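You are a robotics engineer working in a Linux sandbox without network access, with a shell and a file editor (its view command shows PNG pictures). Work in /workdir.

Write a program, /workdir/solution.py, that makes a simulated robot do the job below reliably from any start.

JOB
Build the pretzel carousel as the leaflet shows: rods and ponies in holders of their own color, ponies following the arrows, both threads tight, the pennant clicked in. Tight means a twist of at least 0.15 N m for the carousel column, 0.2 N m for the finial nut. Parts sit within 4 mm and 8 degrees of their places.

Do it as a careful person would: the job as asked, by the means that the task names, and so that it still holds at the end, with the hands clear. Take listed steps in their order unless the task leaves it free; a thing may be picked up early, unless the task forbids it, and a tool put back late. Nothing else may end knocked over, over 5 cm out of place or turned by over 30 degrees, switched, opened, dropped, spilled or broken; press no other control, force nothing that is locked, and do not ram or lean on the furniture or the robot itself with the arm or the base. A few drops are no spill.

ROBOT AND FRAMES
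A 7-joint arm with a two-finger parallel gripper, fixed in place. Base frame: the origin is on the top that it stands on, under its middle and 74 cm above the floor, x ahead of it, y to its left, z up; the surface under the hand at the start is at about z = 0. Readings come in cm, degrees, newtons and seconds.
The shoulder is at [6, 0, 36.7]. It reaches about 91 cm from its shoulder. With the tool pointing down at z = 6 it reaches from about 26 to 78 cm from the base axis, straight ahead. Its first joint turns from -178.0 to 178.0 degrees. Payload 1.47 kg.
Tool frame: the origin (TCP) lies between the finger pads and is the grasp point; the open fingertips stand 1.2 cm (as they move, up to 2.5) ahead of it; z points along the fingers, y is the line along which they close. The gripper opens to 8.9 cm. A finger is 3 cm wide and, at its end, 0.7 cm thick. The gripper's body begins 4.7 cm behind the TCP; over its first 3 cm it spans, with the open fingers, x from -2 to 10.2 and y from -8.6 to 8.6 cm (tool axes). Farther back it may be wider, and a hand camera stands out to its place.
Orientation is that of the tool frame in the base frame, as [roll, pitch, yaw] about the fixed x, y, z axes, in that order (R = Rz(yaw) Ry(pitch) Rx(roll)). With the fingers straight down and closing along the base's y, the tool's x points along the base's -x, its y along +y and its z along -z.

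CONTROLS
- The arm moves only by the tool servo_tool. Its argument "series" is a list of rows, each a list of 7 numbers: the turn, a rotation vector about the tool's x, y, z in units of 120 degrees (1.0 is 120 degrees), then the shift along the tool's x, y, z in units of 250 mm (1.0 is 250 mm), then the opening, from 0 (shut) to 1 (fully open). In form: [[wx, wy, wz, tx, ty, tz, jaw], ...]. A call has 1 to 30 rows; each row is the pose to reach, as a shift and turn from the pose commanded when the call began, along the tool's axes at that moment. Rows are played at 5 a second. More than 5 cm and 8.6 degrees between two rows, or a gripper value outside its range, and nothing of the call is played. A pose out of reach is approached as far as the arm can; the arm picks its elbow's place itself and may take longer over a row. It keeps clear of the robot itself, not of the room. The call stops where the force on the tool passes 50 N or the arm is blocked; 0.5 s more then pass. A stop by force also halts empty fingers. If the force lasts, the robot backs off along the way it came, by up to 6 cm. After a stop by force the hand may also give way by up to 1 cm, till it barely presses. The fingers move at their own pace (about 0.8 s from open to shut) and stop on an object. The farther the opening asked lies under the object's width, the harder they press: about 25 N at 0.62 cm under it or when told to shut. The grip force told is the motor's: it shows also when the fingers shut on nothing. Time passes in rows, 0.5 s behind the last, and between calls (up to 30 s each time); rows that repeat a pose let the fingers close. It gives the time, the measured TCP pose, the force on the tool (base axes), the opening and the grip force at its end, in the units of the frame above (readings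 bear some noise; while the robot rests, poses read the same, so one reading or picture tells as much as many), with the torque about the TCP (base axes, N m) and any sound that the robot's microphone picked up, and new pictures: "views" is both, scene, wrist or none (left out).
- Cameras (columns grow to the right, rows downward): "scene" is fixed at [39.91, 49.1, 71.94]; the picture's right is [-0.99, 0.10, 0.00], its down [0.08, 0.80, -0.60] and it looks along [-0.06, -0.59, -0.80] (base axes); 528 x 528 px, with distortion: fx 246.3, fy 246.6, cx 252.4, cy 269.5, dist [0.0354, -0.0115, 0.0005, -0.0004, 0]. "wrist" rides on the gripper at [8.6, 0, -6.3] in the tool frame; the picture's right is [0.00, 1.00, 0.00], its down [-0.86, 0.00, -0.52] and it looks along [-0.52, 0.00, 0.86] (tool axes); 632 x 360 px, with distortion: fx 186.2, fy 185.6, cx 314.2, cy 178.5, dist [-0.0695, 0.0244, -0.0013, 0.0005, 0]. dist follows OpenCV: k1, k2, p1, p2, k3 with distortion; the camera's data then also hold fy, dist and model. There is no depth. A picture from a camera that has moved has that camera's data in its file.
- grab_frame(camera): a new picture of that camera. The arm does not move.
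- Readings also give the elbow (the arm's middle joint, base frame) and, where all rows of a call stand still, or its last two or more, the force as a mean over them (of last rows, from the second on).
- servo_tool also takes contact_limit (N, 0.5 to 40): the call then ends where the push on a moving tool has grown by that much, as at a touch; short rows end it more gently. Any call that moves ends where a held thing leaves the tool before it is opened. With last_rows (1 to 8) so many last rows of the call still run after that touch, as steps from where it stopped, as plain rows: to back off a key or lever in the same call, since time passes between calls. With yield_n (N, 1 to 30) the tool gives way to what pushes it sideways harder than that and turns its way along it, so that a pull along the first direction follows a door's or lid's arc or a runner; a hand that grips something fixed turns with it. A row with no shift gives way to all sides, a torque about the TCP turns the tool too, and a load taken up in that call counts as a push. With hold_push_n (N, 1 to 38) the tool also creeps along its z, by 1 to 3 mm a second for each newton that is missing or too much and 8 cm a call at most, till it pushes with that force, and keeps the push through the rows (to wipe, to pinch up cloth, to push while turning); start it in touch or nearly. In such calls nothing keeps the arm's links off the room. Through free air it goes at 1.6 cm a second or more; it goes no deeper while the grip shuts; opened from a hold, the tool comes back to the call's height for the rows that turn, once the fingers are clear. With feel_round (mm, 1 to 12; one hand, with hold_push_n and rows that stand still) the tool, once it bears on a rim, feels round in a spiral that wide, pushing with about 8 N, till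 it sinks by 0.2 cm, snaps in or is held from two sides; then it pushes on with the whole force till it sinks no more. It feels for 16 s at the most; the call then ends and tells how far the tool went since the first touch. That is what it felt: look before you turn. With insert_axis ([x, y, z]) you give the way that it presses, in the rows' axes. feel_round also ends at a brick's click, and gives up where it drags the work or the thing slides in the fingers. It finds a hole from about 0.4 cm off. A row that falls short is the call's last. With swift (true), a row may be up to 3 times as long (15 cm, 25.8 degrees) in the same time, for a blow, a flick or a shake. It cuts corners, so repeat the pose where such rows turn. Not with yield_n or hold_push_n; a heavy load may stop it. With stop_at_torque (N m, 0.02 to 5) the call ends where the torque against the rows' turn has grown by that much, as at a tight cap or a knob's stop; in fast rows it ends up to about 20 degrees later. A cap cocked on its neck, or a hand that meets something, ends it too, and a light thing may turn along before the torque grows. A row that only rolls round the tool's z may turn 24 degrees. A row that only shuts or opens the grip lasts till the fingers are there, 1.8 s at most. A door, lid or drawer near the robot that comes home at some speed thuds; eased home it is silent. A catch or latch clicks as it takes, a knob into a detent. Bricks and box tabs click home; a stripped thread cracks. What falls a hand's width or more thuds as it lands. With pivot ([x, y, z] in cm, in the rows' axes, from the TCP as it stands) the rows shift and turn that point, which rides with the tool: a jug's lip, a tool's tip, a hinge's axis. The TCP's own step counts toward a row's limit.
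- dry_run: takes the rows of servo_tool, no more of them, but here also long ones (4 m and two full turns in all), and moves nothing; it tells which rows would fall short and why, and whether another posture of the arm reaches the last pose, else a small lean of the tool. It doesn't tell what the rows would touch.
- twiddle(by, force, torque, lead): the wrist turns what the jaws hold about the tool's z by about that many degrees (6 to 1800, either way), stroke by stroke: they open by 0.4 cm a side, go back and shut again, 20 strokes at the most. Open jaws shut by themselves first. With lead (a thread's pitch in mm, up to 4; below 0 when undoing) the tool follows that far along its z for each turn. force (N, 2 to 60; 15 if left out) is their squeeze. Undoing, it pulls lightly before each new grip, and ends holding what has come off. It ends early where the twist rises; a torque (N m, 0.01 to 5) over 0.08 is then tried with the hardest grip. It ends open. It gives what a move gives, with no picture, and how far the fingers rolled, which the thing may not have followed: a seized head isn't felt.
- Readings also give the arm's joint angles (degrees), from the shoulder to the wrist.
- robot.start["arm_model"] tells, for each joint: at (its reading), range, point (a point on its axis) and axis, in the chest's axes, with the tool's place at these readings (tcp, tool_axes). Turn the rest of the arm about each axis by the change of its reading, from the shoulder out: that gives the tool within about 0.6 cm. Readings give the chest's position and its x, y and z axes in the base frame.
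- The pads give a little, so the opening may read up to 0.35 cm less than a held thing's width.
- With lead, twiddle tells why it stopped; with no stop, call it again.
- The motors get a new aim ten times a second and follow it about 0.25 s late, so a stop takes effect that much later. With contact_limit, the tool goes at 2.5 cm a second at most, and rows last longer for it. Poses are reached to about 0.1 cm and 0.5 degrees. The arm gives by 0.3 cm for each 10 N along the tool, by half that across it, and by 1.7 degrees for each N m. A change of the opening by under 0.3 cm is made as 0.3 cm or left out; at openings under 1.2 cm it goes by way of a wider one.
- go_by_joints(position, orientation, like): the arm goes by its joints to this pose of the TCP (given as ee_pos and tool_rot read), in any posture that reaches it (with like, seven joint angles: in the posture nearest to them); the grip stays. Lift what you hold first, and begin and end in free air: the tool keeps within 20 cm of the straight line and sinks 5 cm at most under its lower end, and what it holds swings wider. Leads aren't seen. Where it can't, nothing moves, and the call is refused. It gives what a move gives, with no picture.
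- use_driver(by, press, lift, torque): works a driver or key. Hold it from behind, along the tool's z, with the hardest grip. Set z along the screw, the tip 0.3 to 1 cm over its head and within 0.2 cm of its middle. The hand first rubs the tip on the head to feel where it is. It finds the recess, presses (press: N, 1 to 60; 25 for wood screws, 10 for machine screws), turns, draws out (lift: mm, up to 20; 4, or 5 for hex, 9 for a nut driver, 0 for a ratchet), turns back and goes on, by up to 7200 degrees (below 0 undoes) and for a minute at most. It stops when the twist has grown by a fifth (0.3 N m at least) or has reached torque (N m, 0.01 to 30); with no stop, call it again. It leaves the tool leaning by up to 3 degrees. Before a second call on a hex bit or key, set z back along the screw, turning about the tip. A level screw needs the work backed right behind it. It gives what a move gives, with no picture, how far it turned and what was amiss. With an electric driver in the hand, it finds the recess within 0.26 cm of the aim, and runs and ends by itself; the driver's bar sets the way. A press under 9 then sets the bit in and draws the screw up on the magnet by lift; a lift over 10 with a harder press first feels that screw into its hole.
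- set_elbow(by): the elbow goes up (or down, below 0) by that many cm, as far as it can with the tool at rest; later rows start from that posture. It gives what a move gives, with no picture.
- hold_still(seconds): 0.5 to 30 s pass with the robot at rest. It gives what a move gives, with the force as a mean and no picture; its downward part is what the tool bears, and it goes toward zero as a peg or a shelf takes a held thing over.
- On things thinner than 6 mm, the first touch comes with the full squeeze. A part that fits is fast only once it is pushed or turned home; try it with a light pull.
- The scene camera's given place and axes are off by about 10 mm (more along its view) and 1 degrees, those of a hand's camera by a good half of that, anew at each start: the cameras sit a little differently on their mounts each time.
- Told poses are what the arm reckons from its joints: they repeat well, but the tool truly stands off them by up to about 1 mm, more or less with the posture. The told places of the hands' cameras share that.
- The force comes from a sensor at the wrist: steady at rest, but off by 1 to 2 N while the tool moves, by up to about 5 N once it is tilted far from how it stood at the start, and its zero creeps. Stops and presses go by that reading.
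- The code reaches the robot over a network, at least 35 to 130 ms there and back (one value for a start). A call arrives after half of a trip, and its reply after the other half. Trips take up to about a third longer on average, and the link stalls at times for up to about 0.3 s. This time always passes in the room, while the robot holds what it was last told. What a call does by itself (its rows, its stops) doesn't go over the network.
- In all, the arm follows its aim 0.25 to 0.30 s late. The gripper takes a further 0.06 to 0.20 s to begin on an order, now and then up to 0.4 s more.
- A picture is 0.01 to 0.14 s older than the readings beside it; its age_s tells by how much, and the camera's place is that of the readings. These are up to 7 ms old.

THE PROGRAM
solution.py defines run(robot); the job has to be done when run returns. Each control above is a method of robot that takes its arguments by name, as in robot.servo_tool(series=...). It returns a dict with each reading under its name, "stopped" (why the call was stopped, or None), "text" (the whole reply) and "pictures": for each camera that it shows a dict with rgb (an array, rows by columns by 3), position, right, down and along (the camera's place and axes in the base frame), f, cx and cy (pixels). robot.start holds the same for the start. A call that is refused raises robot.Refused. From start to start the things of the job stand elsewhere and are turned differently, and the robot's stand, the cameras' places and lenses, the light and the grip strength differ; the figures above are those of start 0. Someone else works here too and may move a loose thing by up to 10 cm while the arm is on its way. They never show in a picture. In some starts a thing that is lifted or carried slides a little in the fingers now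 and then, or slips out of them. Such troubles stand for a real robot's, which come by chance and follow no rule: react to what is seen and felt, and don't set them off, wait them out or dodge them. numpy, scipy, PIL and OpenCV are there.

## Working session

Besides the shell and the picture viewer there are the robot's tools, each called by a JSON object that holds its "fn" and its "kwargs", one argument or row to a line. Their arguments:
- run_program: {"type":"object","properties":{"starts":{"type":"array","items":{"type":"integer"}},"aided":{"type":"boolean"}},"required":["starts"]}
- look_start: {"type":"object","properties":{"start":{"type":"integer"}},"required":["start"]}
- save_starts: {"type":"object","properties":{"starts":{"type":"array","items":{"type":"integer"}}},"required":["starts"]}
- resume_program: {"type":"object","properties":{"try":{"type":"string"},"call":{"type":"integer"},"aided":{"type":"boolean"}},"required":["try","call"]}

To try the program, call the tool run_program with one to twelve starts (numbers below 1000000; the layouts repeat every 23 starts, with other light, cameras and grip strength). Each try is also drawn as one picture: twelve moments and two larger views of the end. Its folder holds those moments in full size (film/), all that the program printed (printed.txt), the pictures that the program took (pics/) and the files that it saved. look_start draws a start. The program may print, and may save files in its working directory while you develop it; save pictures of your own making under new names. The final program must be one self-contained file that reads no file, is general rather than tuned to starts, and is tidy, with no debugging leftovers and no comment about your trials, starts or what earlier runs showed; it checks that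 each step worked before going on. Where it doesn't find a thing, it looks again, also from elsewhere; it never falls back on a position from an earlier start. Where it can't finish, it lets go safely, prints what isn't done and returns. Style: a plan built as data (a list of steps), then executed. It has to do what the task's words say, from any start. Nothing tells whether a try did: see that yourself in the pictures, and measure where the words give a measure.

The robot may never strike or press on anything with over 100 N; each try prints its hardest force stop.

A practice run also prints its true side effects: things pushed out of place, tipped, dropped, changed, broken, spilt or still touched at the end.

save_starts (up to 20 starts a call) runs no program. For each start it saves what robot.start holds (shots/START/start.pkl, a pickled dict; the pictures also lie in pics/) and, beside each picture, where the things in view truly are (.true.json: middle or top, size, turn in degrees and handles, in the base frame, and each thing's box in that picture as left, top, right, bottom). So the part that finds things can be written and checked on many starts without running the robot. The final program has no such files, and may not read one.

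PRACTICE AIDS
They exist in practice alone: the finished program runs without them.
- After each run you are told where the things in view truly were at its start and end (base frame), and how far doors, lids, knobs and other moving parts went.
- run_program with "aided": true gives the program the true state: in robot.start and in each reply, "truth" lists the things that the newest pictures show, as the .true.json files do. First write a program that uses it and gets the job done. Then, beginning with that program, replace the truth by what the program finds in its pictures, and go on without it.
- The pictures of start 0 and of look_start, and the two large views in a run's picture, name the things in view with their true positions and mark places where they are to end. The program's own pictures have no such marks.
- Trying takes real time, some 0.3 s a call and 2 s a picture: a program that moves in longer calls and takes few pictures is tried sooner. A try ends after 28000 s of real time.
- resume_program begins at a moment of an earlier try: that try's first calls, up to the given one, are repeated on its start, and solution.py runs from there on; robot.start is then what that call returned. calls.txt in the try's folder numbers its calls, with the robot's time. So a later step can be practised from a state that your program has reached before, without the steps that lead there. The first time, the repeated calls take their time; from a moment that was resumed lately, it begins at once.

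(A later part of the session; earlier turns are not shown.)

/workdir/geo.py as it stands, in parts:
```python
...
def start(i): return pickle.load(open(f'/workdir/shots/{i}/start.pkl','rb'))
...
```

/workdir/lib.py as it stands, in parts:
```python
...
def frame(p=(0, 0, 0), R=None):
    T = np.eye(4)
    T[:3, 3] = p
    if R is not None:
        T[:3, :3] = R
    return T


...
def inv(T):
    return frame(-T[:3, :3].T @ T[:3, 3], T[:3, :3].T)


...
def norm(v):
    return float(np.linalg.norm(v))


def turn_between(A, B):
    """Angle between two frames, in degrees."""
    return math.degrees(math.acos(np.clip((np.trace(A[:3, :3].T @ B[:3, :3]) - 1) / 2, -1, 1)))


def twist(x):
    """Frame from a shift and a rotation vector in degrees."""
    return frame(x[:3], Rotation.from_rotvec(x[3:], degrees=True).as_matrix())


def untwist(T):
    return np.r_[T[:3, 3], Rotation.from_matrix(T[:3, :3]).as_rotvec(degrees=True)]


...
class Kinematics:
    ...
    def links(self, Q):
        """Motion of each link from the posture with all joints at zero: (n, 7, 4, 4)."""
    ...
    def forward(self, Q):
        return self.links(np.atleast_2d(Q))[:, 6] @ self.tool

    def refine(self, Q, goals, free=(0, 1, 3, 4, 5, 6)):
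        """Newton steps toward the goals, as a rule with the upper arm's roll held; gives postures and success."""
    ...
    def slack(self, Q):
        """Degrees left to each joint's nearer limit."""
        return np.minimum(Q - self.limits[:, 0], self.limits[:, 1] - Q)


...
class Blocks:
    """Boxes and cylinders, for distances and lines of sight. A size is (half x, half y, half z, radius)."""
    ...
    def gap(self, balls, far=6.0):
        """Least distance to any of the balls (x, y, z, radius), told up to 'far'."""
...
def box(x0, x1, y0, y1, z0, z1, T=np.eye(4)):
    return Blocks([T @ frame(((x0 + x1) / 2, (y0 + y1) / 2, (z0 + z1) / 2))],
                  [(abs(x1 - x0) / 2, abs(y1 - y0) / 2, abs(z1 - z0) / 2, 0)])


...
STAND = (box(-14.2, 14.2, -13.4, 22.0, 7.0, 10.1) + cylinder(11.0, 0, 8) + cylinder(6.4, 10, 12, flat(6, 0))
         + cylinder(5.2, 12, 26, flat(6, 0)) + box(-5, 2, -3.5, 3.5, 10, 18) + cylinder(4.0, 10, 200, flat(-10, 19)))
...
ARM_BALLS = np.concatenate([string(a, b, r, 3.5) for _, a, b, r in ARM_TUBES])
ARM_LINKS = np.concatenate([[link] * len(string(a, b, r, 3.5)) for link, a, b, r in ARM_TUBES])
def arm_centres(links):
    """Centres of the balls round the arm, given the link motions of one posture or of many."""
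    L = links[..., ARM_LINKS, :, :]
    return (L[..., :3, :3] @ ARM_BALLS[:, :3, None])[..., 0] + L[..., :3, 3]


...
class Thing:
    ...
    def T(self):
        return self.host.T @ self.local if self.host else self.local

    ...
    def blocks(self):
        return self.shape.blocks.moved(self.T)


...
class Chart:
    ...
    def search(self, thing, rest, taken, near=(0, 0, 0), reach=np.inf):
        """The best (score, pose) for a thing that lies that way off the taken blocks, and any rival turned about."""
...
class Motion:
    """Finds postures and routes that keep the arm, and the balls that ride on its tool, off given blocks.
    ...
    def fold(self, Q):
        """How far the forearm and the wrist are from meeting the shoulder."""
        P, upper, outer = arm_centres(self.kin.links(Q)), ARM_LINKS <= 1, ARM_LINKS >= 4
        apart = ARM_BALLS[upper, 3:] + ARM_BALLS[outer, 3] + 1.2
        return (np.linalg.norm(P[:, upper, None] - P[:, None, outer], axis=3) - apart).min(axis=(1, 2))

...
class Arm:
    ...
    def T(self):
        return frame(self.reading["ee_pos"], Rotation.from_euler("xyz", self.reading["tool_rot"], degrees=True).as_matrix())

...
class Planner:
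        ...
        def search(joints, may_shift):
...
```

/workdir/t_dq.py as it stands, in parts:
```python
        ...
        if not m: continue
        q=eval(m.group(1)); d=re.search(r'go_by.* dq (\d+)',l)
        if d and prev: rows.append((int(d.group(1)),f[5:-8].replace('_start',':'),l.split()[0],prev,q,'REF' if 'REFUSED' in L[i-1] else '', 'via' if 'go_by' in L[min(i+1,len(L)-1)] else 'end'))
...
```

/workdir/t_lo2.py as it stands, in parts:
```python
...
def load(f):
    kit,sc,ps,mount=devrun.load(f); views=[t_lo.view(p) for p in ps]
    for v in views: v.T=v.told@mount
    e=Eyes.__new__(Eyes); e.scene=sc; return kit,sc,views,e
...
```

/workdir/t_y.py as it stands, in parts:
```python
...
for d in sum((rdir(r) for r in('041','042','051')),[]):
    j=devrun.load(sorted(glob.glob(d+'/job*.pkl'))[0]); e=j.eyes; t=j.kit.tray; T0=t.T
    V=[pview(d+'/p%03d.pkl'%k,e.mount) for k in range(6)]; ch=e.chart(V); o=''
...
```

```bash
cd /workdir && cat > t_refu.py <<'EOF'
import glob,re,sys,pickle
from lib import *
m=Motion(pickle.load(open('runs/064_start1067/start.pkl','rb'))); rows=[]
for f in sorted(glob.glob('runs/0[456]*/log.txt')):
    prev=None; L=open(f).read().splitlines(); w=9
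    for i,l in enumerate(L):
        if 'REFUSED' in l and prev is not None:
            rows.append((1,f[5:-8],l.split()[0],prev,np.array(eval(l[l.index('{'):])['like']),w,0)); continue
        k=re.search(r' w ([\d.]+) q (\[[^\]]*\])$',l)
        if not k: continue
        q=np.array(eval(k.group(2)),float); d=re.search(r'go_by.* dq (\d+)',l); w=float(k.group(1))
        if d and prev is not None and 'stopped' not in L[min(i+1,len(L)-1)]: rows.append((0,f[5:-8],l.split()[0],prev,q,w,int(d.group(1))))
        prev=q
F=[]
for r in rows:
    a,b=r[3],r[4]; Q=np.linspace(a,b,13); T=m.kin.forward(Q); P=T[:,:3,3]
    astray=np.linalg.norm(P-np.linspace(P[0],P[-1],13),axis=1).max(); sink=min(P[0,2],P[-1,2])-P[:,2].min()
    up=T[:,2,:3]; ang=lambda u,v:np.degrees(np.arccos(np.clip(u@v,-1,1)))
    tilt=max(ang(u,up[0]) for u in up); end=ang(up[0],up[-1]); ex=max(ang(u,up[0])+ang(u,up[-1])-end for u in up)
    rot_=turn_between(T[0],T[-1]); rex=max(turn_between(t,T[0])+turn_between(t,T[-1])-rot_ for t in T)
    F.append((np.abs(b-a).max(),np.abs(b-a)[:4].max(),astray,sink,tilt,tilt-end,ex,rex,m.fold(Q).min(),m.kin.slack(b).min(),norm(P[0]-P[-1])))
F=np.array(F); y=np.array([r[0] for r in rows])>0
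names='maxd maxd4 astray sink tilt tilt-end tiltex rotex fold slack dist'.split()
pickle.dump((rows,F,names),open('refu.pkl','wb'))
for n,c in zip(names,F.T): print('%-9s refused'%n,np.percentile(c[y],[0,5,25,50,75,95,100]).round(1),' ok',np.percentile(c[~y],[0,5,50,95,99,99.9,100]).round(1))
print(collections.Counter(round(r[5],1) for r in rows if r[0]).most_common(12))
print(collections.Counter(round(r[5],1) for r in rows if not r[0]).most_common(12))
EOF
python3 t_refu.py
```

```text
maxd      refused [  2.2  19.   44.2  60.4  86.1 147.4 257. ]  ok [  0.   16.   54.  150.  235.  277.6 295. ]
maxd4     refused [  1.3   8.1  14.8  24.4  37.2  69.1 114.2]  ok [  0.    7.   25.   65.   88.  108.8 142. ]
astray    refused [ 0.   0.2  2.2  3.8  8.  12.  13.9]  ok [ 0.   0.2  1.4  8.  11.9 13.8 18.5]
sink      refused [0.  0.  0.  0.  0.  0.4 1.2]  ok [ 0.   0.   0.   0.4  1.1  2.7 10.9]
tilt      refused [  0.7   6.1  19.   28.9  42.8  85.7 112.6]  ok [  0.    0.4  14.1  53.3  81.9 109.3 137.7]
tilt-end  refused [ 0.   0.   0.   0.   0.  11.8 42.1]  ok [ 0.   0.   0.   4.1 14.8 40.2 56. ]
tiltex    refused [ 0.   0.1  1.   2.8 10.1 41.1 84.8]  ok [  0.    0.    0.9  16.6  40.   80.8 112.2]
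rotex     refused [  0.    0.    0.3   0.9   3.5  22.6 218.9]  ok [0.000e+00 0.000e+00 1.000e-01 5.600e+00 1.285e+02 2.773e+02 3.171e+02]
fold      refused [-1.1 -0.   5.7  9.1 11.3 15.  21.4]  ok [ 0.   4.5 11.  20.3 22.5 23.3 23.4]
slack     refused [ 2.2  4.1 22.5 38.5 46.8 65.  85.1]  ok [ 3.  14.  41.  77.  85.  90.8 92. ]
dist      refused [ 0.2  4.5 12.5 20.7 30.1 45.8 64. ]  ok [ 0.   3.2 15.3 42.  52.4 62.9 69. ]
[(5.3, 292), (0.6, 32), (5.2, 28), (6.5, 24), (2.2, 22), (2.8, 14), (0.8, 5), (1.6, 4), (2.6, 2), (2.7, 2), (2.0, 2), (3.8, 1)]
[(0.0, 1474), (6.5, 1340), (5.3, 1157), (8.9, 990), (2.2, 755), (2.6, 646), (1.4, 542), (3.8, 448), (3.4, 422), (6.4, 419), (2.8, 303), (3.9, 284)]
```

```bash
cd /workdir && cat > t_refu2.py <<'EOF'
import pickle
from lib import *
np.set_printoptions(linewidth=200,suppress=True)
rows,F,names=pickle.load(open('refu.pkl','rb')); y=np.array([r[0] for r in rows])>0; w=np.array([r[5] for r in rows]); h=abs(w-5.27)<0.1
for n,c in zip(names,F.T): print('%-9s refused'%n,np.percentile(c[y&h],[0,5,25,50,75,95,100]).round(1),' ok',np.percentile(c[~y&h],[0,5,50,75,95,99,100]).round(1))
k=[i for i in np.flatnonzero(y) if F[i,0]<30]
for i in k[::2]: print(rows[i][1][:3],rows[i][1][9:],rows[i][2],rows[i][3].astype(int),rows[i][4].round().astype(int),rows[i][5],F[i,[2,4,6,8,9]].round(1))
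EOF
python3 t_refu2.py
```

```text
maxd      refused [  3.2  31.   46.5  61.9  87.4 154.  257. ]  ok [  1.   15.   42.   71.  120.  178.9 282. ]
maxd4     refused [  1.3  10.7  17.1  27.3  39.4  74.8 107.3]  ok [  1.   6.  24.  37.  64.  88. 117.]
astray    refused [ 0.   0.8  2.4  4.1  8.6 12.4 13.8]  ok [ 0.   0.2  1.5  3.6  7.6 11.3 13.9]
sink      refused [0.  0.  0.  0.  0.  0.5 1.2]  ok [0.  0.  0.  0.  0.2 0.8 1.8]
tilt      refused [  0.7   8.9  20.2  30.6  42.2  88.6 112.6]  ok [  0.    0.6  14.9  27.5  59.4  88.7 107. ]
tilt-end  refused [ 0.   0.   0.   0.   0.  12.8 42.1]  ok [ 0.   0.   0.   0.   3.7 20.6 31.1]
tiltex    refused [ 0.   0.2  1.4  3.2 11.8 43.7 84.8]  ok [ 0.   0.   0.6  3.4 14.8 42.1 62.2]
rotex     refused [  0.    0.1   0.4   1.    3.7  22.3 218.9]  ok [  0.    0.    0.2   0.7   4.3 127.5 317.1]
fold      refused [-1.1  1.6  6.   9.4 11.2 15.2 21.4]  ok [ 0.3  2.9 10.4 13.1 19.4 22.1 23.1]
slack     refused [ 2.2  6.3 26.  38.8 48.  65.1 85.1]  ok [ 3.  14.  41.  54.  73.8 80.  87. ]
dist      refused [ 0.9  6.1 13.1 20.7 30.2 46.6 64. ]  ok [ 0.1  5.  16.1 27.4 43.  53.3 61. ]
040 20 61 [ 17  -4   6 128 -32   8  47] [ 17 -12  16 129 -61 -18  49] 2.2 [ 2.6 28.5  0.7 13.7 52. ]
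041 230 327 [-48  -6 -19 142  46   8 118] [-31 -18 -33 150  68 -14 118] 5.28 [ 1.4 13.9  0.8  9.  30.8]
042 245 356 [ 83 -13  -2 178  36 -18  -8] [ 85  -9  -1 178  46 -22  -9] 5.28 [ 0.1  1.8  0.  -0.3  2.9]
042 245 507 [ 78 -18   2 178  25 -15  -1] [ 84 -13   0 178  39 -19  -7] 5.28 [0.1 2.3 0.1 0.4 3.3]
042 245 508 [ 80 -14   2 178  34 -18  -4] [ 83 -11   1 178  41 -21  -6] 5.28 [0.  1.3 0.  0.1 2.8]
042 249 384 [ 18  -9  -5 169 105  17  18] [ 10 -13   0 177 115  10  40] 6.47 [ 0.2 12.6  0.2 -0.2  3.8]
042 249 386 [ 18 -11  -6 173 111  13  28] [ 10 -13   0 177 115  10  40] 6.47 [ 0.1  6.3  0.  -0.2  3.8]
042 249 387 [ 13 -12  -2 175 112  12  35] [ 12 -12  -1 176 114  11  38] 6.47 [0.  1.8 0.  0.2 4.8]
042 251 326 [-60 -15  -3 164  60  30  45] [-74 -14   0 175  76  17  56] 6.45 [ 1.  11.7  0.3 -0.   5.7]
042 251 329 [-77 -15  -5 173  75  29  42] [-94 -16   0 176  83  36  32] 6.45 [ 0.1  5.9  0.  -0.7  4.5]
042 251 330 [-78 -16  -7 174  76  30  40] [-86 -16  -2 175  79  32  37] 6.45 [0.  1.4 0.  0.2 6.3]
042 251 332 [-76 -15  -4 175  77  24  47] [-74 -14   0 175  76  17  56] 6.45 [ 0.1  6.   0.  -0.   5.7]
042 251 332 [-76 -15  -4 175  77  24  47] [-76 -14  -3 175  77  22  49] 6.45 [0.  1.9 0.  0.  6.1]
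042 251 333 [-76 -15  -4 175  77  24  47] [-85 -15  -2 176  80  30  40] 6.45 [ 0.1  4.7  0.  -0.3  5.4]
042 251 333 [-76 -15  -4 175  77  24  47] [-78 -15  -3 175  78  25  45] 6.45 [0.  0.9 0.  0.  6.1]
043 251 388 [ -16    3  -48  134 -121  -19  -68] [-14  -1 -42 132 -95  -4 -58] 5.27 [ 0.7 19.3  0.5 12.5 49.1]
059 2312 365 [ 37 -20 -49 143  63 -13 141] [ 40 -25 -43 139  90 -31 147] 5.28 [ 1.  19.5  0.6 10.4 27.6]
```

```bash
cd /workdir && cat > t_refu3.py <<'EOF'
import pickle
from lib import *
from scipy.stats import rankdata
np.set_printoptions(linewidth=200,suppress=True)
m=Motion(pickle.load(open('runs/064_start1067/start.pkl','rb')))
rows,F,names=pickle.load(open('refu.pkl','rb')); R=[r for r in rows if abs(r[5]-5.27)<0.1 and m.kin.slack(r[4]).min()>8]; y=np.array([r[0] for r in R])>0
X=[]
for r in R:
    a,b=r[3],r[4]; Q=np.linspace(a,b,13); T=m.kin.forward(Q); P=T[:,:3,3]; d={}
    for j in range(7): d['d%d'%(j+1)]=abs(b-a)[j]; d['b%d'%(j+1)]=b[j]; d['absb%d'%(j+1)]=abs(b[j]); d['a%d'%(j+1)]=a[j]
    d['cross6']=a[5]*b[5]<0; d['cross2']=a[1]*b[1]<0; d['min6']=np.abs(Q[:,5]).min()
    w=untwist(inv(T[0])@T[-1]); d['slerp']=max(turn_between(t,T[0]@twist(w*s)) for t,s in zip(T,np.linspace(0,1,13)))
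    d['rot']=norm(w[3:]); d['dz']=P[-1,2]-P[0,2]; d['zmin']=P[:,2].min(); d['rise']=P[:,2].max()-max(P[0,2],P[-1,2]); d['toolz']=T[:,2,2].max(); d['norm']=norm(b-a)
    X.append(d)
for k in X[0]:
    c=np.array([x[k] for x in X],float); r=rankdata(c); auc=(r[y].mean()-(y.sum()+1)/2)/(~y).sum()
    if abs(auc-.5)>.14: print(k,'%.2f'%auc,np.percentile(c[y],[0,5,25,50,75,95,100]).round(1),np.percentile(c[~y],[0,5,25,50,75,95,100]).round(1))
c=np.array([x['cross6'] for x in X]); print(y.sum(),(~y).sum(),(c&y).sum(),(c&~y).sum())
EOF
python3 t_refu3.py
```

```text
d3 0.72 [ 0.   1.  12.  18.8 30.  53.4 98.8] [ 0.  0.  3.  7. 17. 37. 77.]
absb3 0.67 [  0.    0.   17.6  30.   44.6  75.5 126.8] [  0.   0.   2.   8.  32.  65. 124.]
a3 0.34 [-115. -102.  -63.  -43.   -5.   32.   92.] [-124.  -74.  -36.   -4.    0.   32.  112.]
d5 0.84 [  1.2  19.3  38.9  52.9  76.3 117.8 156.9] [  0.    1.    8.   21.5  36.   70.  119. ]
absb5 0.70 [  0.8  17.2  41.2  68.  102.  161.4 163.9] [  0.   2.  10.  30.  78. 133. 163.]
d6 0.83 [  0.4   8.9  25.8  34.4  52.2  73.9 113.5] [ 0.  1.  8. 15. 24. 44. 92.]
b6 0.32 [-83.2 -42.7 -12.8   4.8  24.9  56.4  80.2] [-80. -40.  -4.  37.  57.  79. 124.]
absb6 0.29 [ 0.1  1.1  8.8 21.5 32.7 65.2 83.2] [  0.   3.  21.  42.  57.  80. 124.]
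a6 0.23 [-68.  -46.4 -31.  -21.   -2.   44.8  81. ] [-80.  -42.  -12.   24.   52.8  76.  124. ]
cross6 0.79 [0. 0. 0. 1. 1. 1. 1.] [0. 0. 0. 0. 0. 1. 1.]
min6 0.17 [ 0.   0.1  0.6  1.1  3.  42.  70.3] [  0.    0.2  10.   27.5  47.   69.  104. ]
slerp 0.78 [  0.3   1.4   3.5   6.2  12.6  32.2 179.5] [  0.    0.2   0.8   1.9   4.7  13.7 180. ]
dz 0.68 [-56.2 -14.    1.7   6.3  11.4  21.4  33.4] [-58.9 -16.8  -3.9   0.5   5.3  14.6  45.2]
toolz 0.73 [-1.  -0.9 -0.8 -0.7 -0.6 -0.3  0.2] [-1.  -1.  -1.  -0.9 -0.7 -0.4  0.5]
norm 0.70 [ 32.7  49.1  63.8  89.3 124.2 201.7 264.5] [  1.7  22.4  37.3  60.4  96.9 146.  291.7]
292 1282 199 142
```

```bash
cd /workdir && cat > t_refu4.py <<'EOF'
import pickle
import numpy as np
np.set_printoptions(linewidth=200,suppress=True)
rows,F,names=pickle.load(open('refu.pkl','rb')); R=[r for r in rows if not r[0] and abs(r[4][1])>6]
dq=np.array([r[6] for r in R]); D=np.array([np.abs(r[4]-r[3]) for r in R]); L=D[:,:6].max(1)
for a,b in zip((0,15,30,45,60,90),(15,30,45,60,90,400)):
    k=(L>=a)&(L<b); print(a,b,k.sum(),np.percentile(dq[k],[50,90,99,99.9,100]).round(0))
for i in np.argsort(-dq)[:22]: r=R[i]; print(r[6],r[1][:3],r[1][9:],r[2],r[3].astype(int),r[4].astype(int),r[5])
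print('calls/try now',len(rows)/len({r[1] for r in rows}), 'with cap 45:',sum(np.ceil(max(np.abs(r[4]-r[3])[:6].max(),1)/45) for r in rows if not r[0])/len({r[1] for r in rows}))
EOF
python3 t_refu4.py
```

```text
0 15 692 [1. 4. 6. 8. 8.]
15 30 2899 [1. 4. 6. 8. 8.]
30 45 2154 [1. 3. 5. 7. 9.]
45 60 1026 [ 1.  3.  6.  8. 17.]
60 90 997 [ 1.  3.  6. 15. 80.]
90 400 179 [ 2.  3. 20. 71. 80.]
80 050 1014 11 [ 90 -48  -5 154   8  62 -70] [   4  -47  -41   79   32  140 -165] 8.89
80 040 20 1089 [-10  17   2 103 -29  36  52] [ 92  59 -85 132 -25 -82  53] 6.52
32 050 1014 12 [   4  -47  -41   79   32  140 -165] [ 107  -65   10   86   12  108 -120] 8.89
17 059 1042 402 [-43 -23 -37 173 109   1  44] [-45 -37 -26 151  19 -13  94] 6.46
17 064 1059 286 [-16 -13  20 152  42 -19 -66] [-51 -22  10 150 -17  -9 -94] 6.49
15 059 1036 284 [-21 -12  25 152  43 -20 -66] [-50 -22  10 150 -18 -10 -93] 6.49
10 041 237 590 [-47 -22 -32 174 106   4  49] [-48 -22 -25 150  21 -12  94] 6.45
10 051 2319 354 [ 72   4 -33 126  57  31 -89] [  86  -20  -71  154  121   -8 -147] 6.43
9 040 13 40 [  28   20  -32  121 -143  -37  102] [  20   18  -29  117 -108  -13   80] 2.2
9 059 2322 573 [-29 -15 -23 129 -82  20  59] [  -7  -28  -43  123 -146  -25  126] 6.47
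8 051 2319 192 [ 48 -14   5 128  -6  75 -35] [ 56  -7   9 132 -17  56 -79] 1.43
8 041 234 118 [-11  -9  -5 148 113 -29 -77] [-33  -7 -10 139  55  13 -53] 2.61
8 042 240 496 [ 26   6   4 126   0  49  51] [ 34   7   8 124  -1  49 -38] 6.48
8 040 5 383 [ 15  12 -13 131   3  53 -76] [  39   10  -33  164   -5   -7 -156] 6.48
8 059 1040 58 [  89   -8    3  138    0   49 -108] [ 76  -7   8 130   1  56  -6] 2.81
8 064 1059 9 [-105  -30   26  135   31   92  -92] [-133  -54   26  151   48   97 -121] 8.88
8 059 2318 996 [-153  -26   -1  152   29   71 -128] [-154  -46   -1  139   12  105 -136] 0.0
8 047 1026 599 [ 52 -25  13 156  23   5 -34] [ 54 -15  17 159  34 -10 -20] 5.16
8 051 2314 344 [ -11   18  -51  113  -77  -38 -110] [  -9  -11  -43  129  -27  -10 -106] 6.44
8 047 1034 294 [ 40  21   1 112  -1  47   2] [  40    8    8  132   -1   41 -112] 6.49
8 042 249 30 [  51  -14    3  165   20   40 -143] [ 65  -7   8 150  21  44  52] 3.41
8 042 244 125 [ 27  30   0 101   0  49 127] [ 55  -7   8 142 -54  37 100] 2.8
calls/try now 161.13636363636363 with cap 45: 198.5
```

```bash
cd /workdir && cat > t_drift2.py <<'EOF'
# how far the arm's links end from where `along` expects them after straight moves
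import glob,re,sys,pickle
from lib import *
np.set_printoptions(linewidth=200,suppress=True)
m=Motion(pickle.load(open('runs/064_start1067/start.pkl','rb'))); out=[]
for f in sorted(glob.glob(sys.argv[1]+'/log.txt')):
    pred=None; worst=None
    for l in open(f):
        k=re.search(r' w ([\d.]+) q (\[[^\]]*\])$',l.rstrip())
        if not k: continue
        q=np.array(eval(k.group(2)),float)
        if 'go_by' in l or pred is None:
            if worst: out.append(worst)
            pred,q0,worst=q,q,None; continue
        A,B=m.kin.forward(pred)[0],m.kin.forward(q)[0]; w=untwist(inv(A)@B)
        if norm(w[3:])>40 or 'twid' in l: pred=pred.copy(); pred[6]=q[6]; A=m.kin.forward(pred)[0]; w=untwist(inv(A)@B)
        for s in np.linspace(0,1,2+int(norm(w[:3])/1.5))[1:]: pred=m.kin.refine([pred],(A@twist(w*s))[None],range(7))[0][0]
        P=arm_centres(m.kin.links(np.array([pred,q]))); d=np.linalg.norm(P[0]-P[1],axis=1)[ARM_LINKS>=2]
        r=(d.max().round(1),f[5:-8].replace('_start',':'),l.split()[0],q0.astype(int).tolist(),q.astype(int).tolist(),pred.round().astype(int).tolist())
        worst=max(worst,r) if worst else r
d=np.array([r[0] for r in out]); print(len(d),np.percentile(d,[50,90,97,99,99.9]).round(1))
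for r in sorted(out,reverse=True)[:24]: print(*r)
pickle.dump(out,open('drift2.pkl','wb'))
EOF
python3 t_drift2.py 'runs/0[56]*' | sed 's/, /,/g'
```

```text
1301 [ 0.2  0.8  2.1  8.3 22.3]
36.9 059:2312 380 [35,-37,-63,158,117,-46,76] [32,-38,-62,157,120,-43,71] [93,50,-131,174,60,43,142]
23.0 059:2318 334 [86,-31,-56,160,121,-45,100] [132,-41,-115,172,61,-49,151] [52,19,-48,179,-20,-27,227]
20.5 051:2302 372 [92,-50,-52,173,-55,44,-150] [146,-29,-118,162,-111,19,-106] [82,16,-41,172,-42,-21,-155]
19.2 051:2317 551 [60,-7,-20,148,156,-29,57] [-62,-36,121,160,142,16,102] [45,23,-3,176,19,-40,201]
15.2 064:1053 598 [-4,-26,-1,152,0,54,-124] [-64,-36,60,154,41,54,175] [-11,-19,6,157,5,43,203]
14.8 051:2306 130 [-86,6,-4,116,0,59,-14] [-30,38,-65,120,46,52,165] [-82,18,-8,123,5,39,193]
14.7 059:2317 407 [60,-7,-20,147,156,-29,57] [105,-30,-59,156,124,-37,89] [14,-10,9,149,188,-25,13]
13.5 051:2306 491 [-84,7,-6,118,1,55,136] [-26,33,-71,119,38,57,169] [-81,13,-10,121,3,48,194]
12.5 051:2312 498 [-96,52,52,156,-72,-22,-26] [-92,52,50,147,-99,-22,0] [-110,71,62,154,-79,2,-30]
11.4 059:2322 648 [14,-20,-1,147,0,53,-112] [-45,-26,58,150,30,49,175] [11,-14,2,151,1,43,197]
11.4 051:2322 600 [14,-20,-1,147,0,53,-111] [-45,-26,58,150,30,49,175] [11,-14,2,151,1,43,197]
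10.9 059:2318 760 [-3,-25,-1,151,0,54,-132] [-53,-29,51,154,30,49,175] [-8,-19,5,155,2,43,196]
10.3 051:2318 100 [-4,-28,-1,149,0,59,-49] [-64,-22,66,158,36,36,175] [-6,-11,3,160,2,30,200]
8.3 059:1042 631 [-70,-17,-3,145,-1,53,-124] [-26,-24,-45,144,-21,56,-112] [-68,-17,-5,145,-3,53,-127]
8.1 064:1053 295 [-66,-6,-9,166,8,8,163] [-104,25,37,157,54,-17,121] [-68,22,3,145,115,-2,66]
7.7 051:2302 497 [54,-18,1,146,0,53,-124] [4,-20,52,150,21,44,171] [50,-13,5,151,0,41,187]
6.4 051:2300 104 [-97,-14,-3,137,-1,57,-24] [-56,-19,-42,137,-14,58,98] [-97,-14,-3,137,0,57,87]
6.1 050:1019 174 [-69,-17,-3,144,-1,53,-124] [-35,-21,-36,144,-16,54,-114] [-69,-17,-3,144,-2,52,-125]
5.3 059:1042 96 [-72,-19,-1,142,0,58,-109] [-44,-22,-27,142,-12,58,12] [-72,-20,-1,142,-1,57,3]
5.3 050:1019 76 [-72,-19,-1,141,0,58,56] [-42,-21,-28,140,-11,60,-6] [-71,-18,-1,140,0,59,-15]
5.2 059:2318 637 [-109,-23,38,163,40,25,140] [-122,-28,53,162,51,30,133] [-105,-22,34,164,35,24,144]
4.9 051:2300 539 [-96,-12,-4,139,-1,52,50] [-60,-16,-38,140,-13,53,54] [-96,-13,-3,140,-2,52,45]
4.8 051:2314 581 [27,-19,0,147,0,53,-98] [-8,-16,36,150,14,44,171] [26,-13,1,150,1,43,181]
4.4 051:2302 101 [56,-21,-1,143,0,58,-4] [33,-22,21,143,9,59,-16] [56,-21,0,143,0,58,-8]
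```

```bash
cd /workdir && cat > t_wall.py <<'EOF'
# least gap of the arm's links to the walls (table ends), the stand and the leaflet over logged postures and swings
import glob,re,sys,pickle,devrun
from lib import *
for d in sys.argv[1:]:
    js=sorted(glob.glob(d+'/job*.pkl'))
    if not js: continue
    j=devrun.load(js[-1]); t=j.scene.table; m=j.motion; x,y=t.half
    B={'wall':sum((box(s*x,s*(x+80),-200,200,-10,200,t.T) for s in(-1,1)),Blocks()),'stand':STAND,'leaf':j.kit.leaflet.blocks()}
    best={k:(9,) for k in B}; prev=None
    for l in open(d+'/log.txt'):
        k=re.search(r' w ([\d.]+) q (\[[^\]]*\])$',l.rstrip())
        if not k: continue
        q=np.array(eval(k.group(2)),float); Q=np.linspace(prev,q,6)[1:] if 'go_by' in l and prev is not None else q[None]; prev=q
        for P in arm_centres(m.kin.links(Q)):
            for n,b in B.items(): best[n]=min(best[n],(round(b.gap(np.c_[P,ARM_BALLS[:,3]][ARM_LINKS>=2]),1),l.split()[0]+l.split()[1][0]))
    print(d[5:].replace('_start',':'),' '.join('%s %s'%(k,'@'.join(map(str,v))) for k,v in best.items() if v[0]<6),end=' | ')
EOF
python3 t_wall.py runs/047* runs/05[0189]* runs/064*; echo; sed -n '/^290 /,/^299 /p' runs/064_start1053/log.txt | grep -v "fit\|pic" | sed -E "s/ T \[[^]]*\]//; s/, /,/g"; sed -n '/^594 /,/^601 /p' runs/064_start1053/log.txt | grep -v "fit\|pic" | sed -E "s/, /,/g"
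```

```text
047:1025 stand 2.7@501s leaf 3.5@261s | 047:1026 stand 3.0@22g leaf 5.9@703s | 047:1029 wall 1.3@429s stand 2.7@242g | 047:1031 stand 3.6@629g leaf 4.6@390s | 047:1034 wall 0.4@680s stand 3.0@387s leaf 2.6@580s | 050:1012 stand 3.5@17g | 050:1016 wall 5.1@189g stand 2.3@269g | 050:1019 wall 1.8@4g stand 3.8@112s | 050:1022 stand 2.9@99g | 050:1031 stand 5.6@53g | 051:2300 stand 3.4@10g | 051:2302 stand 2.6@429s leaf 3.8@67s | 051:2306 stand 3.4@35g leaf 3.5@103s | 051:2312 wall 5.1@503s stand 3.6@6g leaf 4.6@91s | 051:2313 stand 2.7@536g leaf 3.4@412s | 051:2314 wall 5.3@376s stand 4.4@22g leaf 2.4@381g | 051:2317 wall 3.4@9g stand -0.4@550s leaf 3.7@655s | 051:2318 wall 3.9@434g stand 1.3@575g | 051:2319 wall 1.3@1s stand 4.1@259g leaf 5.0@371s | 051:2322 wall 4.2@445s stand 3.7@208g | 058:1036 stand 2.3@468g leaf 4.8@106s | 059:1036 wall 4.7@784g stand 1.2@943g | 059:1039 stand 2.5@322s leaf 5.5@547s | 059:1040 wall 4.8@30g stand 3.7@1008g | 059:1042 wall 3.8@8g stand 1.7@1000g leaf 2.7@1163g | 059:2312 stand 2.2@902g leaf 5.3@93s | 059:2317 wall 3.4@9g stand 1.9@960g | 059:2318 wall 4.4@990g stand 1.1@946g leaf 2.9@466s | 059:2322 wall 4.8@583s stand 2.1@1088g | 064:1053 stand 2.4@200s | 064:1059 stand 4.9@218g leaf 4.8@110s | 064:1066 stand 2.2@660g | 064:1067 stand 2.4@243s | 
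291 servo {'contact_limit': 7.0} n3 d5.30 dq3 27 t 671.3 [14.49,-32.79,8.9] [-180.0,12.2,114.4] F [0.0,0.3,-0.2] w 6.51 q [-83,11,18,160,56,-4,124]
293 servo {'contact_limit': 7.0} n2 d1.90 dq3 15 t 673.0 [14.51,-32.73,7.02] [-180.0,12.2,114.4] F [0.2,0.0,0.0] w 6.51 q [-98,19,33,158,58,-12,120]
294 servo {'contact_limit': 4.0} n6 d1.60 dq3 4 t 674.8 [14.51,-32.69,5.44] [179.9,12.2,114.4] F [0.1,-0.2,-0.1] w 6.51 q [-104,25,37,157,54,-17,121]
295 servo  n1 d0.00 dq3 0 t 676.8 [14.52,-32.69,5.42] [179.9,12.2,114.4] F [0.1,-0.2,0.1] w 5.27 q [-104,25,37,157,54,-17,121]
296 servo  n3 d1.60 dq3 -4 t 678.0 [14.52,-32.74,7.03] [-180.0,12.2,114.4] F [0.4,0.1,-0.2] w 5.27 q [-98,19,33,158,58,-12,120]
297 servo  n2 d0.00 dq3 0 t 679.0 [14.54,-32.73,7.01] [179.9,12.2,114.4] F [0.4,0.3,-0.3] w 5.27 q [-98,19,33,158,58,-12,120]
298 servo  n8 d7.20 dq3 -44 t 681.2 [14.59,-32.74,14.2] [-180.0,12.1,114.4] F [0.1,0.1,-0.5] w 5.27 q [-64,-6,-11,166,7,8,164]
298 go_by_joints REFUSED it found no way there; nothing moved {'position': [25.0,-9.7,18.7],'orientation': [-179.1,5.2,146.9],'like': [12.9,-12.8,-31.0,153.9,163.9,-33.4,28.5]}
298 go_by_joints REFUSED it found no way there; nothing moved {'position': [22.1,-34.1,20.4],'orientation': [-171.9,30.0,130.2],'like': [-25.8,-9.2,-20.9,159.7,85.5,-12.7,96.0]}
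299 go_by  dq 2 like(-45.1,-7.4,-15.9,162.7,46.2,-2.3,129.8) t 683.3 [19.83,-36.17,18.59] [-178.7,26.0,122.6] F [-0.3,0.0,-0.4] w 5.27 q [-47,-8,-14,163,46,-2,130]
595 servo {'contact_limit': 7.0} n2 d2.50 dq3 -0 t 1219.6 [37.76,-2.46,23.38] [179.9,0.2,119.6] F [-0.1,0.9,-0.7] T [-0.08,-0.01,0.0] w 2.79 q [-3,-22,-1,155,-1,47,-123]
596 servo {'contact_limit': 3.0} n10 d2.00 dq3 0 t 1221.5 [37.84,-2.5,22.32] [179.9,0.3,119.6] F [0.9,-0.1,0.2] T [-0.07,-0.01,-0.01] w 2.79 q [-3,-20,-1,156,-1,44,-123]
    ['stopped in row 7: TOUCH']
597 twidd {'by': 1800,'torque': 0.25,'lead': 1.35}  t 1285.6 [37.85,-2.49,21.89] [179.2,0.1,169.1] F [-0.4,0.4,-0.3] T [-0.01,-0.06,-0.01] w 4.2 q [-36,-23,32,156,18,45,172]
    ['fingers rolled: 1210.0','strokes: 7']
598 twidd {'by': 1800,'torque': 0.25,'lead': 1.35}  t 1346.7 [37.85,-2.52,21.67] [179.0,-0.1,148.7] F [-0.3,0.8,0.3] T [-0.08,-0.04,-0.01] w 4.24 q [-64,-36,60,154,41,54,175]
    ['fingers rolled: 920.0','strokes: 6']
599 twidd {'by': 1800,'torque': 0.25,'lead': 1.35}  t 1369.2 [37.86,-2.5,21.63] [-179.4,-0.4,-20.9] F [-0.1,0.5,-0.4] T [-0.04,-0.02,-0.01] w 4.16 q [-25,-21,21,156,12,43,7]
    ['fingers rolled: 41.0','strokes: 2','stopped: the twist at the wrist rose to the torque asked for']
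600 servo  n1 d0.00 dq3 0 t 1370.5 [37.86,-2.5,21.63] [-179.4,-0.4,-20.9] F [0.0,0.4,-0.4] T [-0.03,-0.01,-0.01] w 3.84 q [-25,-21,21,156,12,43,7]
601 servo  n12 d0.00 dq3 -24 t 1373.5 [37.88,-2.5,21.67] [179.3,-0.5,110.0] F [0.1,0.3,-0.1] T [-0.01,0.01,-0.01] w 3.84 q [-2,-20,-3,156,0,42,-114]
```

```bash
cd /workdir && cat > t_pred.py <<'EOF'
# pairs of exact postures with only straight moves between them
import glob,re,sys,pickle,os
from lib import *
np.set_printoptions(linewidth=200,suppress=True)
m=Motion(pickle.load(open('runs/064_start1067/start.pkl','rb')))
if not os.path.exists('pairs.pkl'):
    pairs=[]
    for f in sorted(glob.glob('runs/0[56]*/log.txt')+glob.glob('runs/047*/log.txt')):
        last=None; n=0
        for l in open(f):
            w=l.split()
            if len(w)<2: continue
            if w[1]=='pic':
                if last and n==1:
                    try: pairs.append((f[5:-8],w[0],*[np.array(pickle.load(open(f[:-7]+p+'.pkl','rb'))['q']) for p in(last,w[2])]))
                    except FileNotFoundError: pass
                last,n=w[2],0
            elif w[1]=='servo': n+=1
            elif w[1] in('go_by','twidd','set_e'): last=None
    pickle.dump(pairs,open('pairs.pkl','wb'))
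pairs=pickle.load(open('pairs.pkl','rb'))
def pred(a,b,step):
    A,B=m.kin.forward(np.array([a,b])); w=untwist(inv(A)@B); q=a
    for s in np.linspace(0,1,2+int(norm(w[:3])/step))[1:]: q=m.kin.refine([q],(A@twist(w*s))[None],range(7))[0][0]
    return q
def dist(p,q):
    P=arm_centres(m.kin.links(np.array([p,q]))); return np.linalg.norm(P[0]-P[1],axis=1)[ARM_LINKS>=2].max()
if __name__=='__main__':
    R=[(dist(pred(a,b,1.2),b).round(1),dist(pred(a,b,.3),b).round(1),f,c,a.round().astype(int).tolist(),b.round().astype(int).tolist(),pred(a,b,.3).round().astype(int).tolist()) for f,c,a,b in pairs]
    print(len(R),np.percentile([r[0] for r in R],[50,90,99]),np.percentile([r[1] for r in R],[50,90,99]))
    for r in sorted(R,reverse=True)[:14]: print(*r)
    print(); 
    for r in sorted(R,key=lambda r:-abs(r[4][2]-r[5][2]))[:14]: print(*r)
EOF
python3 t_pred.py | sed 's/, /,/g; s/_start/:/'
```

```text
1436 [0.  0.4 1.1] [0.  0.4 1. ]
15.8 15.6 059:2318 331 [86,-31,-56,160,121,-45,100] [117,-33,-94,172,78,-42,140] [86,-4,-61,178,58,-15,168]
12.6 12.6 051:2317 526 [60,-7,-20,148,156,-29,57] [-55,-23,110,161,136,5,101] [50,6,-3,179,33,-27,191]
6.8 0.0 047:1029 427 [-11,1,-59,139,-166,-26,-32] [-98,15,16,151,-114,-4,-98] [-97,15,16,151,-114,-4,-98]
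6.7 0.2 047:1029 559 [-14,4,-59,141,-158,-24,-41] [-97,15,15,151,-114,-4,-98] [-96,15,14,151,-114,-4,-97]
6.1 0.1 047:1029 372 [-12,4,-61,141,-158,-25,-41] [-94,15,12,151,-112,-5,-100] [-93,15,11,151,-111,-5,-100]
2.5 2.3 059:2317 400 [60,-7,-20,147,156,-29,57] [22,7,5,151,176,-6,29] [18,7,5,151,187,-6,14]
1.8 1.9 059:2318 631 [-109,-23,38,163,40,25,140] [-101,12,28,165,19,-11,152] [-105,13,35,163,34,-11,140]
1.7 1.8 047:1026 353 [-3,14,-53,170,-42,-18,-141] [8,-18,-60,156,-41,23,-146] [1,-15,-53,157,-34,21,-150]
1.3 1.4 047:1031 273 [11,4,-36,147,-114,-31,61] [3,28,-25,156,-62,-40,8] [8,29,-30,155,-64,-43,10]
1.3 1.0 064:1053 292 [-66,-6,-9,166,8,8,163] [-83,11,18,160,56,-4,124] [-77,11,13,158,63,-3,118]
1.2 1.2 051:2322 274 [-61,6,6,131,-10,72,-13] [-54,22,-1,133,-12,54,-11] [-60,22,5,133,-15,55,-9]
1.2 1.2 047:1034 840 [-10,-2,-23,155,-125,-36,48] [-9,22,-26,162,-85,-40,0] [-15,21,-20,163,-85,-38,0]
1.2 0.0 059:2318 384 [10,38,-113,155,-115,-49,-86] [-24,26,-70,167,-70,-33,-132] [-24,27,-70,167,-70,-33,-132]
1.1 1.2 047:1025 32 [32,-2,-22,150,23,21,122] [28,23,-11,141,78,12,75] [22,23,-5,142,75,10,77]

12.6 12.6 051:2317 526 [60,-7,-20,148,156,-29,57] [-55,-23,110,161,136,5,101] [50,6,-3,179,33,-27,191]
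6.8 0.0 047:1029 427 [-11,1,-59,139,-166,-26,-32] [-98,15,16,151,-114,-4,-98] [-97,15,16,151,-114,-4,-98]
6.7 0.2 047:1029 559 [-14,4,-59,141,-158,-24,-41] [-97,15,15,151,-114,-4,-98] [-96,15,14,151,-114,-4,-97]
6.1 0.1 047:1029 372 [-12,4,-61,141,-158,-25,-41] [-94,15,12,151,-112,-5,-100] [-93,15,11,151,-111,-5,-100]
0.1 0.1 047:1029 289 [-17,3,-56,141,-159,-24,-40] [-98,15,16,151,-114,-4,-98] [-97,15,15,151,-115,-4,-97]
0.2 0.4 047:1029 617 [-27,1,-44,139,-166,-26,-32] [-94,15,12,150,-116,-5,-95] [-92,15,10,150,-118,-6,-93]
0.3 1.7 064:1067 325 [57,38,-120,166,-88,-36,92] [17,41,-66,172,-37,-54,54] [18,44,-67,172,-39,-56,58]
0.1 0.8 051:2300 396 [-19,25,-105,148,-124,-40,-78] [-63,18,-60,157,-92,-24,-114] [-60,20,-63,157,-92,-25,-114]
0.1 1.1 051:2314 332 [21,36,-110,153,-115,-49,-86] [-14,27,-67,164,-73,-32,-131] [-13,29,-69,164,-74,-34,-129]
0.4 0.9 051:2322 299 [40,36,-110,153,-116,-48,-84] [3,26,-67,164,-72,-31,-130] [4,28,-68,164,-73,-33,-129]
1.2 0.0 059:2318 384 [10,38,-113,155,-115,-49,-86] [-24,26,-70,167,-70,-33,-132] [-24,27,-70,167,-70,-33,-132]
0.5 0.7 059:2322 334 [38,36,-110,153,-115,-48,-85] [4,27,-68,164,-73,-33,-129] [5,29,-69,164,-73,-34,-128]
0.6 0.6 064:1053 341 [9,39,-112,156,-114,-51,-89] [-25,28,-70,166,-71,-34,-132] [-24,29,-71,166,-71,-36,-131]
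0.5 0.4 050:1022 136 [102,52,-112,162,-122,-60,0] [74,39,-73,169,-86,-37,-29] [74,40,-73,169,-86,-38,-29]
```

```bash
cd /workdir && cat > t_fore.py <<'EOF'
# forecasts of logged descents from the exact posture at the top
import glob,re,sys,pickle,os,devrun
from lib import *
np.set_printoptions(linewidth=200,suppress=True)
out=[]
def sv(m,q):
    L=m.kin.links(q[None])[0]; T=L[6]@m.kin.tool; w=(L[:,:3,:3]@m.kin.axes[...,None])[...,0]; o=(L[:,:3,:3]@m.kin.points[...,None])[...,0]+L[:,:3,3]
    return np.linalg.svd(np.c_[np.cross(w,T[:3,3]-o),20*w],compute_uv=False)[-1]
for d in sys.argv[1:]:
    js=sorted(glob.glob(d+'/job*.pkl'))
    if not js: continue
    j=devrun.load(js[-1]); t=j.scene.table; m=j.motion; B=t.room+j.kit.leaflet.blocks()
    L=[l.rstrip() for l in open(d+'/log.txt') if l[0].isdigit() and 'REFUSED' not in l]
    for i,l in enumerate(L[:-3]):
        if 'go_by' in l and ' pic ' in L[i+1] and "7.0}" in L[i+2]:
            try: q=q0=np.array(pickle.load(open(d+'/'+L[i+1].split()[2]+'.pkl','rb'))['q'])
            except FileNotFoundError: continue
            Q=[np.array(eval(re.search(r' q (\[[^\]]*\])$',x).group(1)),float) for x in itertools.takewhile(lambda x:'go_by' not in x and 'twid' not in x,L[i+2:i+8]) if 'servo' in x]
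            Ts=m.kin.forward(np.array(Q)); k=np.argmin(Ts[:,2,3]); A=m.kin.forward(q)[0]; F=[q]
            for p in (Ts[0,:3,3],Ts[k,:3,3]):
                p0=m.kin.forward(q)[0][:3,3]
                for s in np.linspace(p0,p,2+int(norm(p-p0)/.4))[1:]: q=m.kin.refine([q],frame(s,A[:3,:3])[None],range(7))[0][0]; F.append(q)
            F=np.array(F); gap=lambda Q:min(B.gap(np.c_[P,ARM_BALLS[:,3]][ARM_LINKS>=2]) for P in arm_centres(m.kin.links(np.array(Q))))
            out.append(dict(at=d[5:].replace('_start',':')+'@'+l.split()[0],dq=int(re.search(r'dq (\d+)',l).group(1)),slack=m.kin.slack(F).min().round(),gap=round(gap(F),1),real=round(gap(Q),1),sv=sv(m,q0).round(2),swing=np.abs(Q[k]-q0)[[0,2]].max().round(),err=np.abs(F[-1]-Q[k])[:3].max().round(),q=q0.round().astype(int).tolist()))
pickle.dump(out,open('fore.pkl','wb')); print(len(out),'sv',np.percentile([o['sv'] for o in out],[0,1,2,5,10,25,50]))
for o in sorted(out,key=lambda o:o['sv']):
    if o['slack']<1 or o['gap']<1.5 or o['real']<1.5 or o['err']>15 or o['dq']>12: print(*['%s=%s'%kv for kv in o.items()])
EOF
python3 t_fore.py runs/047* runs/05[0189]* runs/064* | sed 's/, /,/g; s/\.0 / /g'
```

```text
1365 sv [0.51   1.7364 2.1456 3.108  4.428  7.59   9.72  ]
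at=047:1029@424 dq=1 slack=9 gap=4.6 real=-0.7 sv=2.23 swing=97 err=68 q=[-11,1,-59,139,-166,-26,-32]
at=047:1029@556 dq=1 slack=17 gap=4.5 real=-0.5 sv=2.32 swing=94 err=66 q=[-14,4,-59,141,-158,-24,-41]
at=047:1029@369 dq=1 slack=17 gap=4.8 real=-0.4 sv=2.33 swing=95 err=67 q=[-12,4,-61,141,-158,-25,-41]
at=047:1029@286 dq=4 slack=16 gap=4.7 real=-0.3 sv=2.38 swing=91 err=66 q=[-17,3,-56,141,-159,-24,-40]
at=047:1029@614 dq=16 slack=9 gap=-0 real=-0.2 sv=2.8 swing=79 err=2 q=[-27,1,-44,139,-166,-26,-32]
at=047:1031@294 dq=31 slack=11 gap=6 real=6 sv=3.61 swing=64 err=4 q=[36,1,-29,137,-164,-30,-42]
at=051:2317@523 dq=0 slack=19 gap=6 real=0.1 sv=3.65 swing=139 err=150 q=[60,-7,-20,148,156,-29,57]
at=059:2317@397 dq=1 slack=19 gap=6 real=6 sv=3.67 swing=19 err=33 q=[60,-7,-20,147,156,-29,57]
at=047:1034@675 dq=35 slack=13 gap=-1.6 real=-1.6 sv=3.76 swing=66 err=1 q=[-46,0,-25,139,-162,-30,-52]
at=047:1034@737 dq=30 slack=13 gap=-1.1 real=-1.5 sv=3.76 swing=73 err=6 q=[-41,0,-30,138,-162,-31,-52]
at=059:1036@368 dq=19 slack=13 gap=6 real=6 sv=3.76 swing=39 err=22 q=[36,2,-43,139,-162,-33,-60]
at=051:2314@316 dq=17 slack=19 gap=6 real=6 sv=4.45 swing=8 err=2 q=[5,0,-24,153,-124,-37,47]
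at=059:2318@682 dq=35 slack=15 gap=5.7 real=6 sv=5.02 swing=8 err=2 q=[-47,-1,-6,155,-128,-39,44]
at=059:2318@328 dq=4 slack=-49 gap=2.1 real=2.8 sv=5.91 swing=59 err=78 q=[86,-31,-56,160,121,-45,100]
at=059:2312@369 dq=1 slack=7 gap=3.6 real=6 sv=6.2 swing=2 err=57 q=[35,-37,-63,158,117,-46,76]
at=051:2306@448 dq=39 slack=44 gap=6 real=6 sv=7.14 swing=15 err=2 q=[1,1,39,134,-1,45,10]
at=051:2306@188 dq=13 slack=46 gap=6 real=6 sv=8.51 swing=2 err=1 q=[-82,-4,-16,131,16,44,117]
at=051:2302@366 dq=1 slack=8 gap=6 real=6 sv=8.57 swing=66 err=72 q=[92,-50,-52,173,-55,44,-150]
at=051:2317@640 dq=15 slack=35 gap=6 real=6 sv=8.62 swing=5 err=2 q=[-42,-2,13,144,3,42,18]
at=051:2306@505 dq=16 slack=38 gap=6 real=6 sv=9 swing=5 err=1 q=[-53,-1,-17,141,3,47,17]
at=051:2306@537 dq=13 slack=40 gap=6 real=6 sv=9 swing=0 err=1 q=[-77,4,-13,113,1,62,135]
at=050:1022@147 dq=14 slack=47 gap=6 real=6 sv=9.4 swing=1 err=1 q=[50,-3,-14,131,-1,52,-124]
at=050:1012@32 dq=16 slack=42 gap=6 real=6 sv=9.51 swing=1 err=1 q=[59,3,10,138,14,50,39]
at=047:1025@506 dq=14 slack=50 gap=6 real=6 sv=9.55 swing=0 err=1 q=[32,-2,14,124,-16,61,-76]
at=059:1040@638 dq=16 slack=50 gap=6 real=6 sv=9.79 swing=0 err=2 q=[56,-2,16,129,-41,67,-59]
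at=064:1059@46 dq=14 slack=37 gap=6 real=6 sv=9.85 swing=2 err=1 q=[58,1,15,144,-75,68,-38]
at=051:2300@150 dq=18 slack=48 gap=6 real=6 sv=9.86 swing=3 err=2 q=[-52,-2,17,124,0,73,-3]
at=059:1036@44 dq=13 slack=38 gap=6 real=6 sv=9.96 swing=2 err=1 q=[57,2,14,143,-76,67,-38]
```

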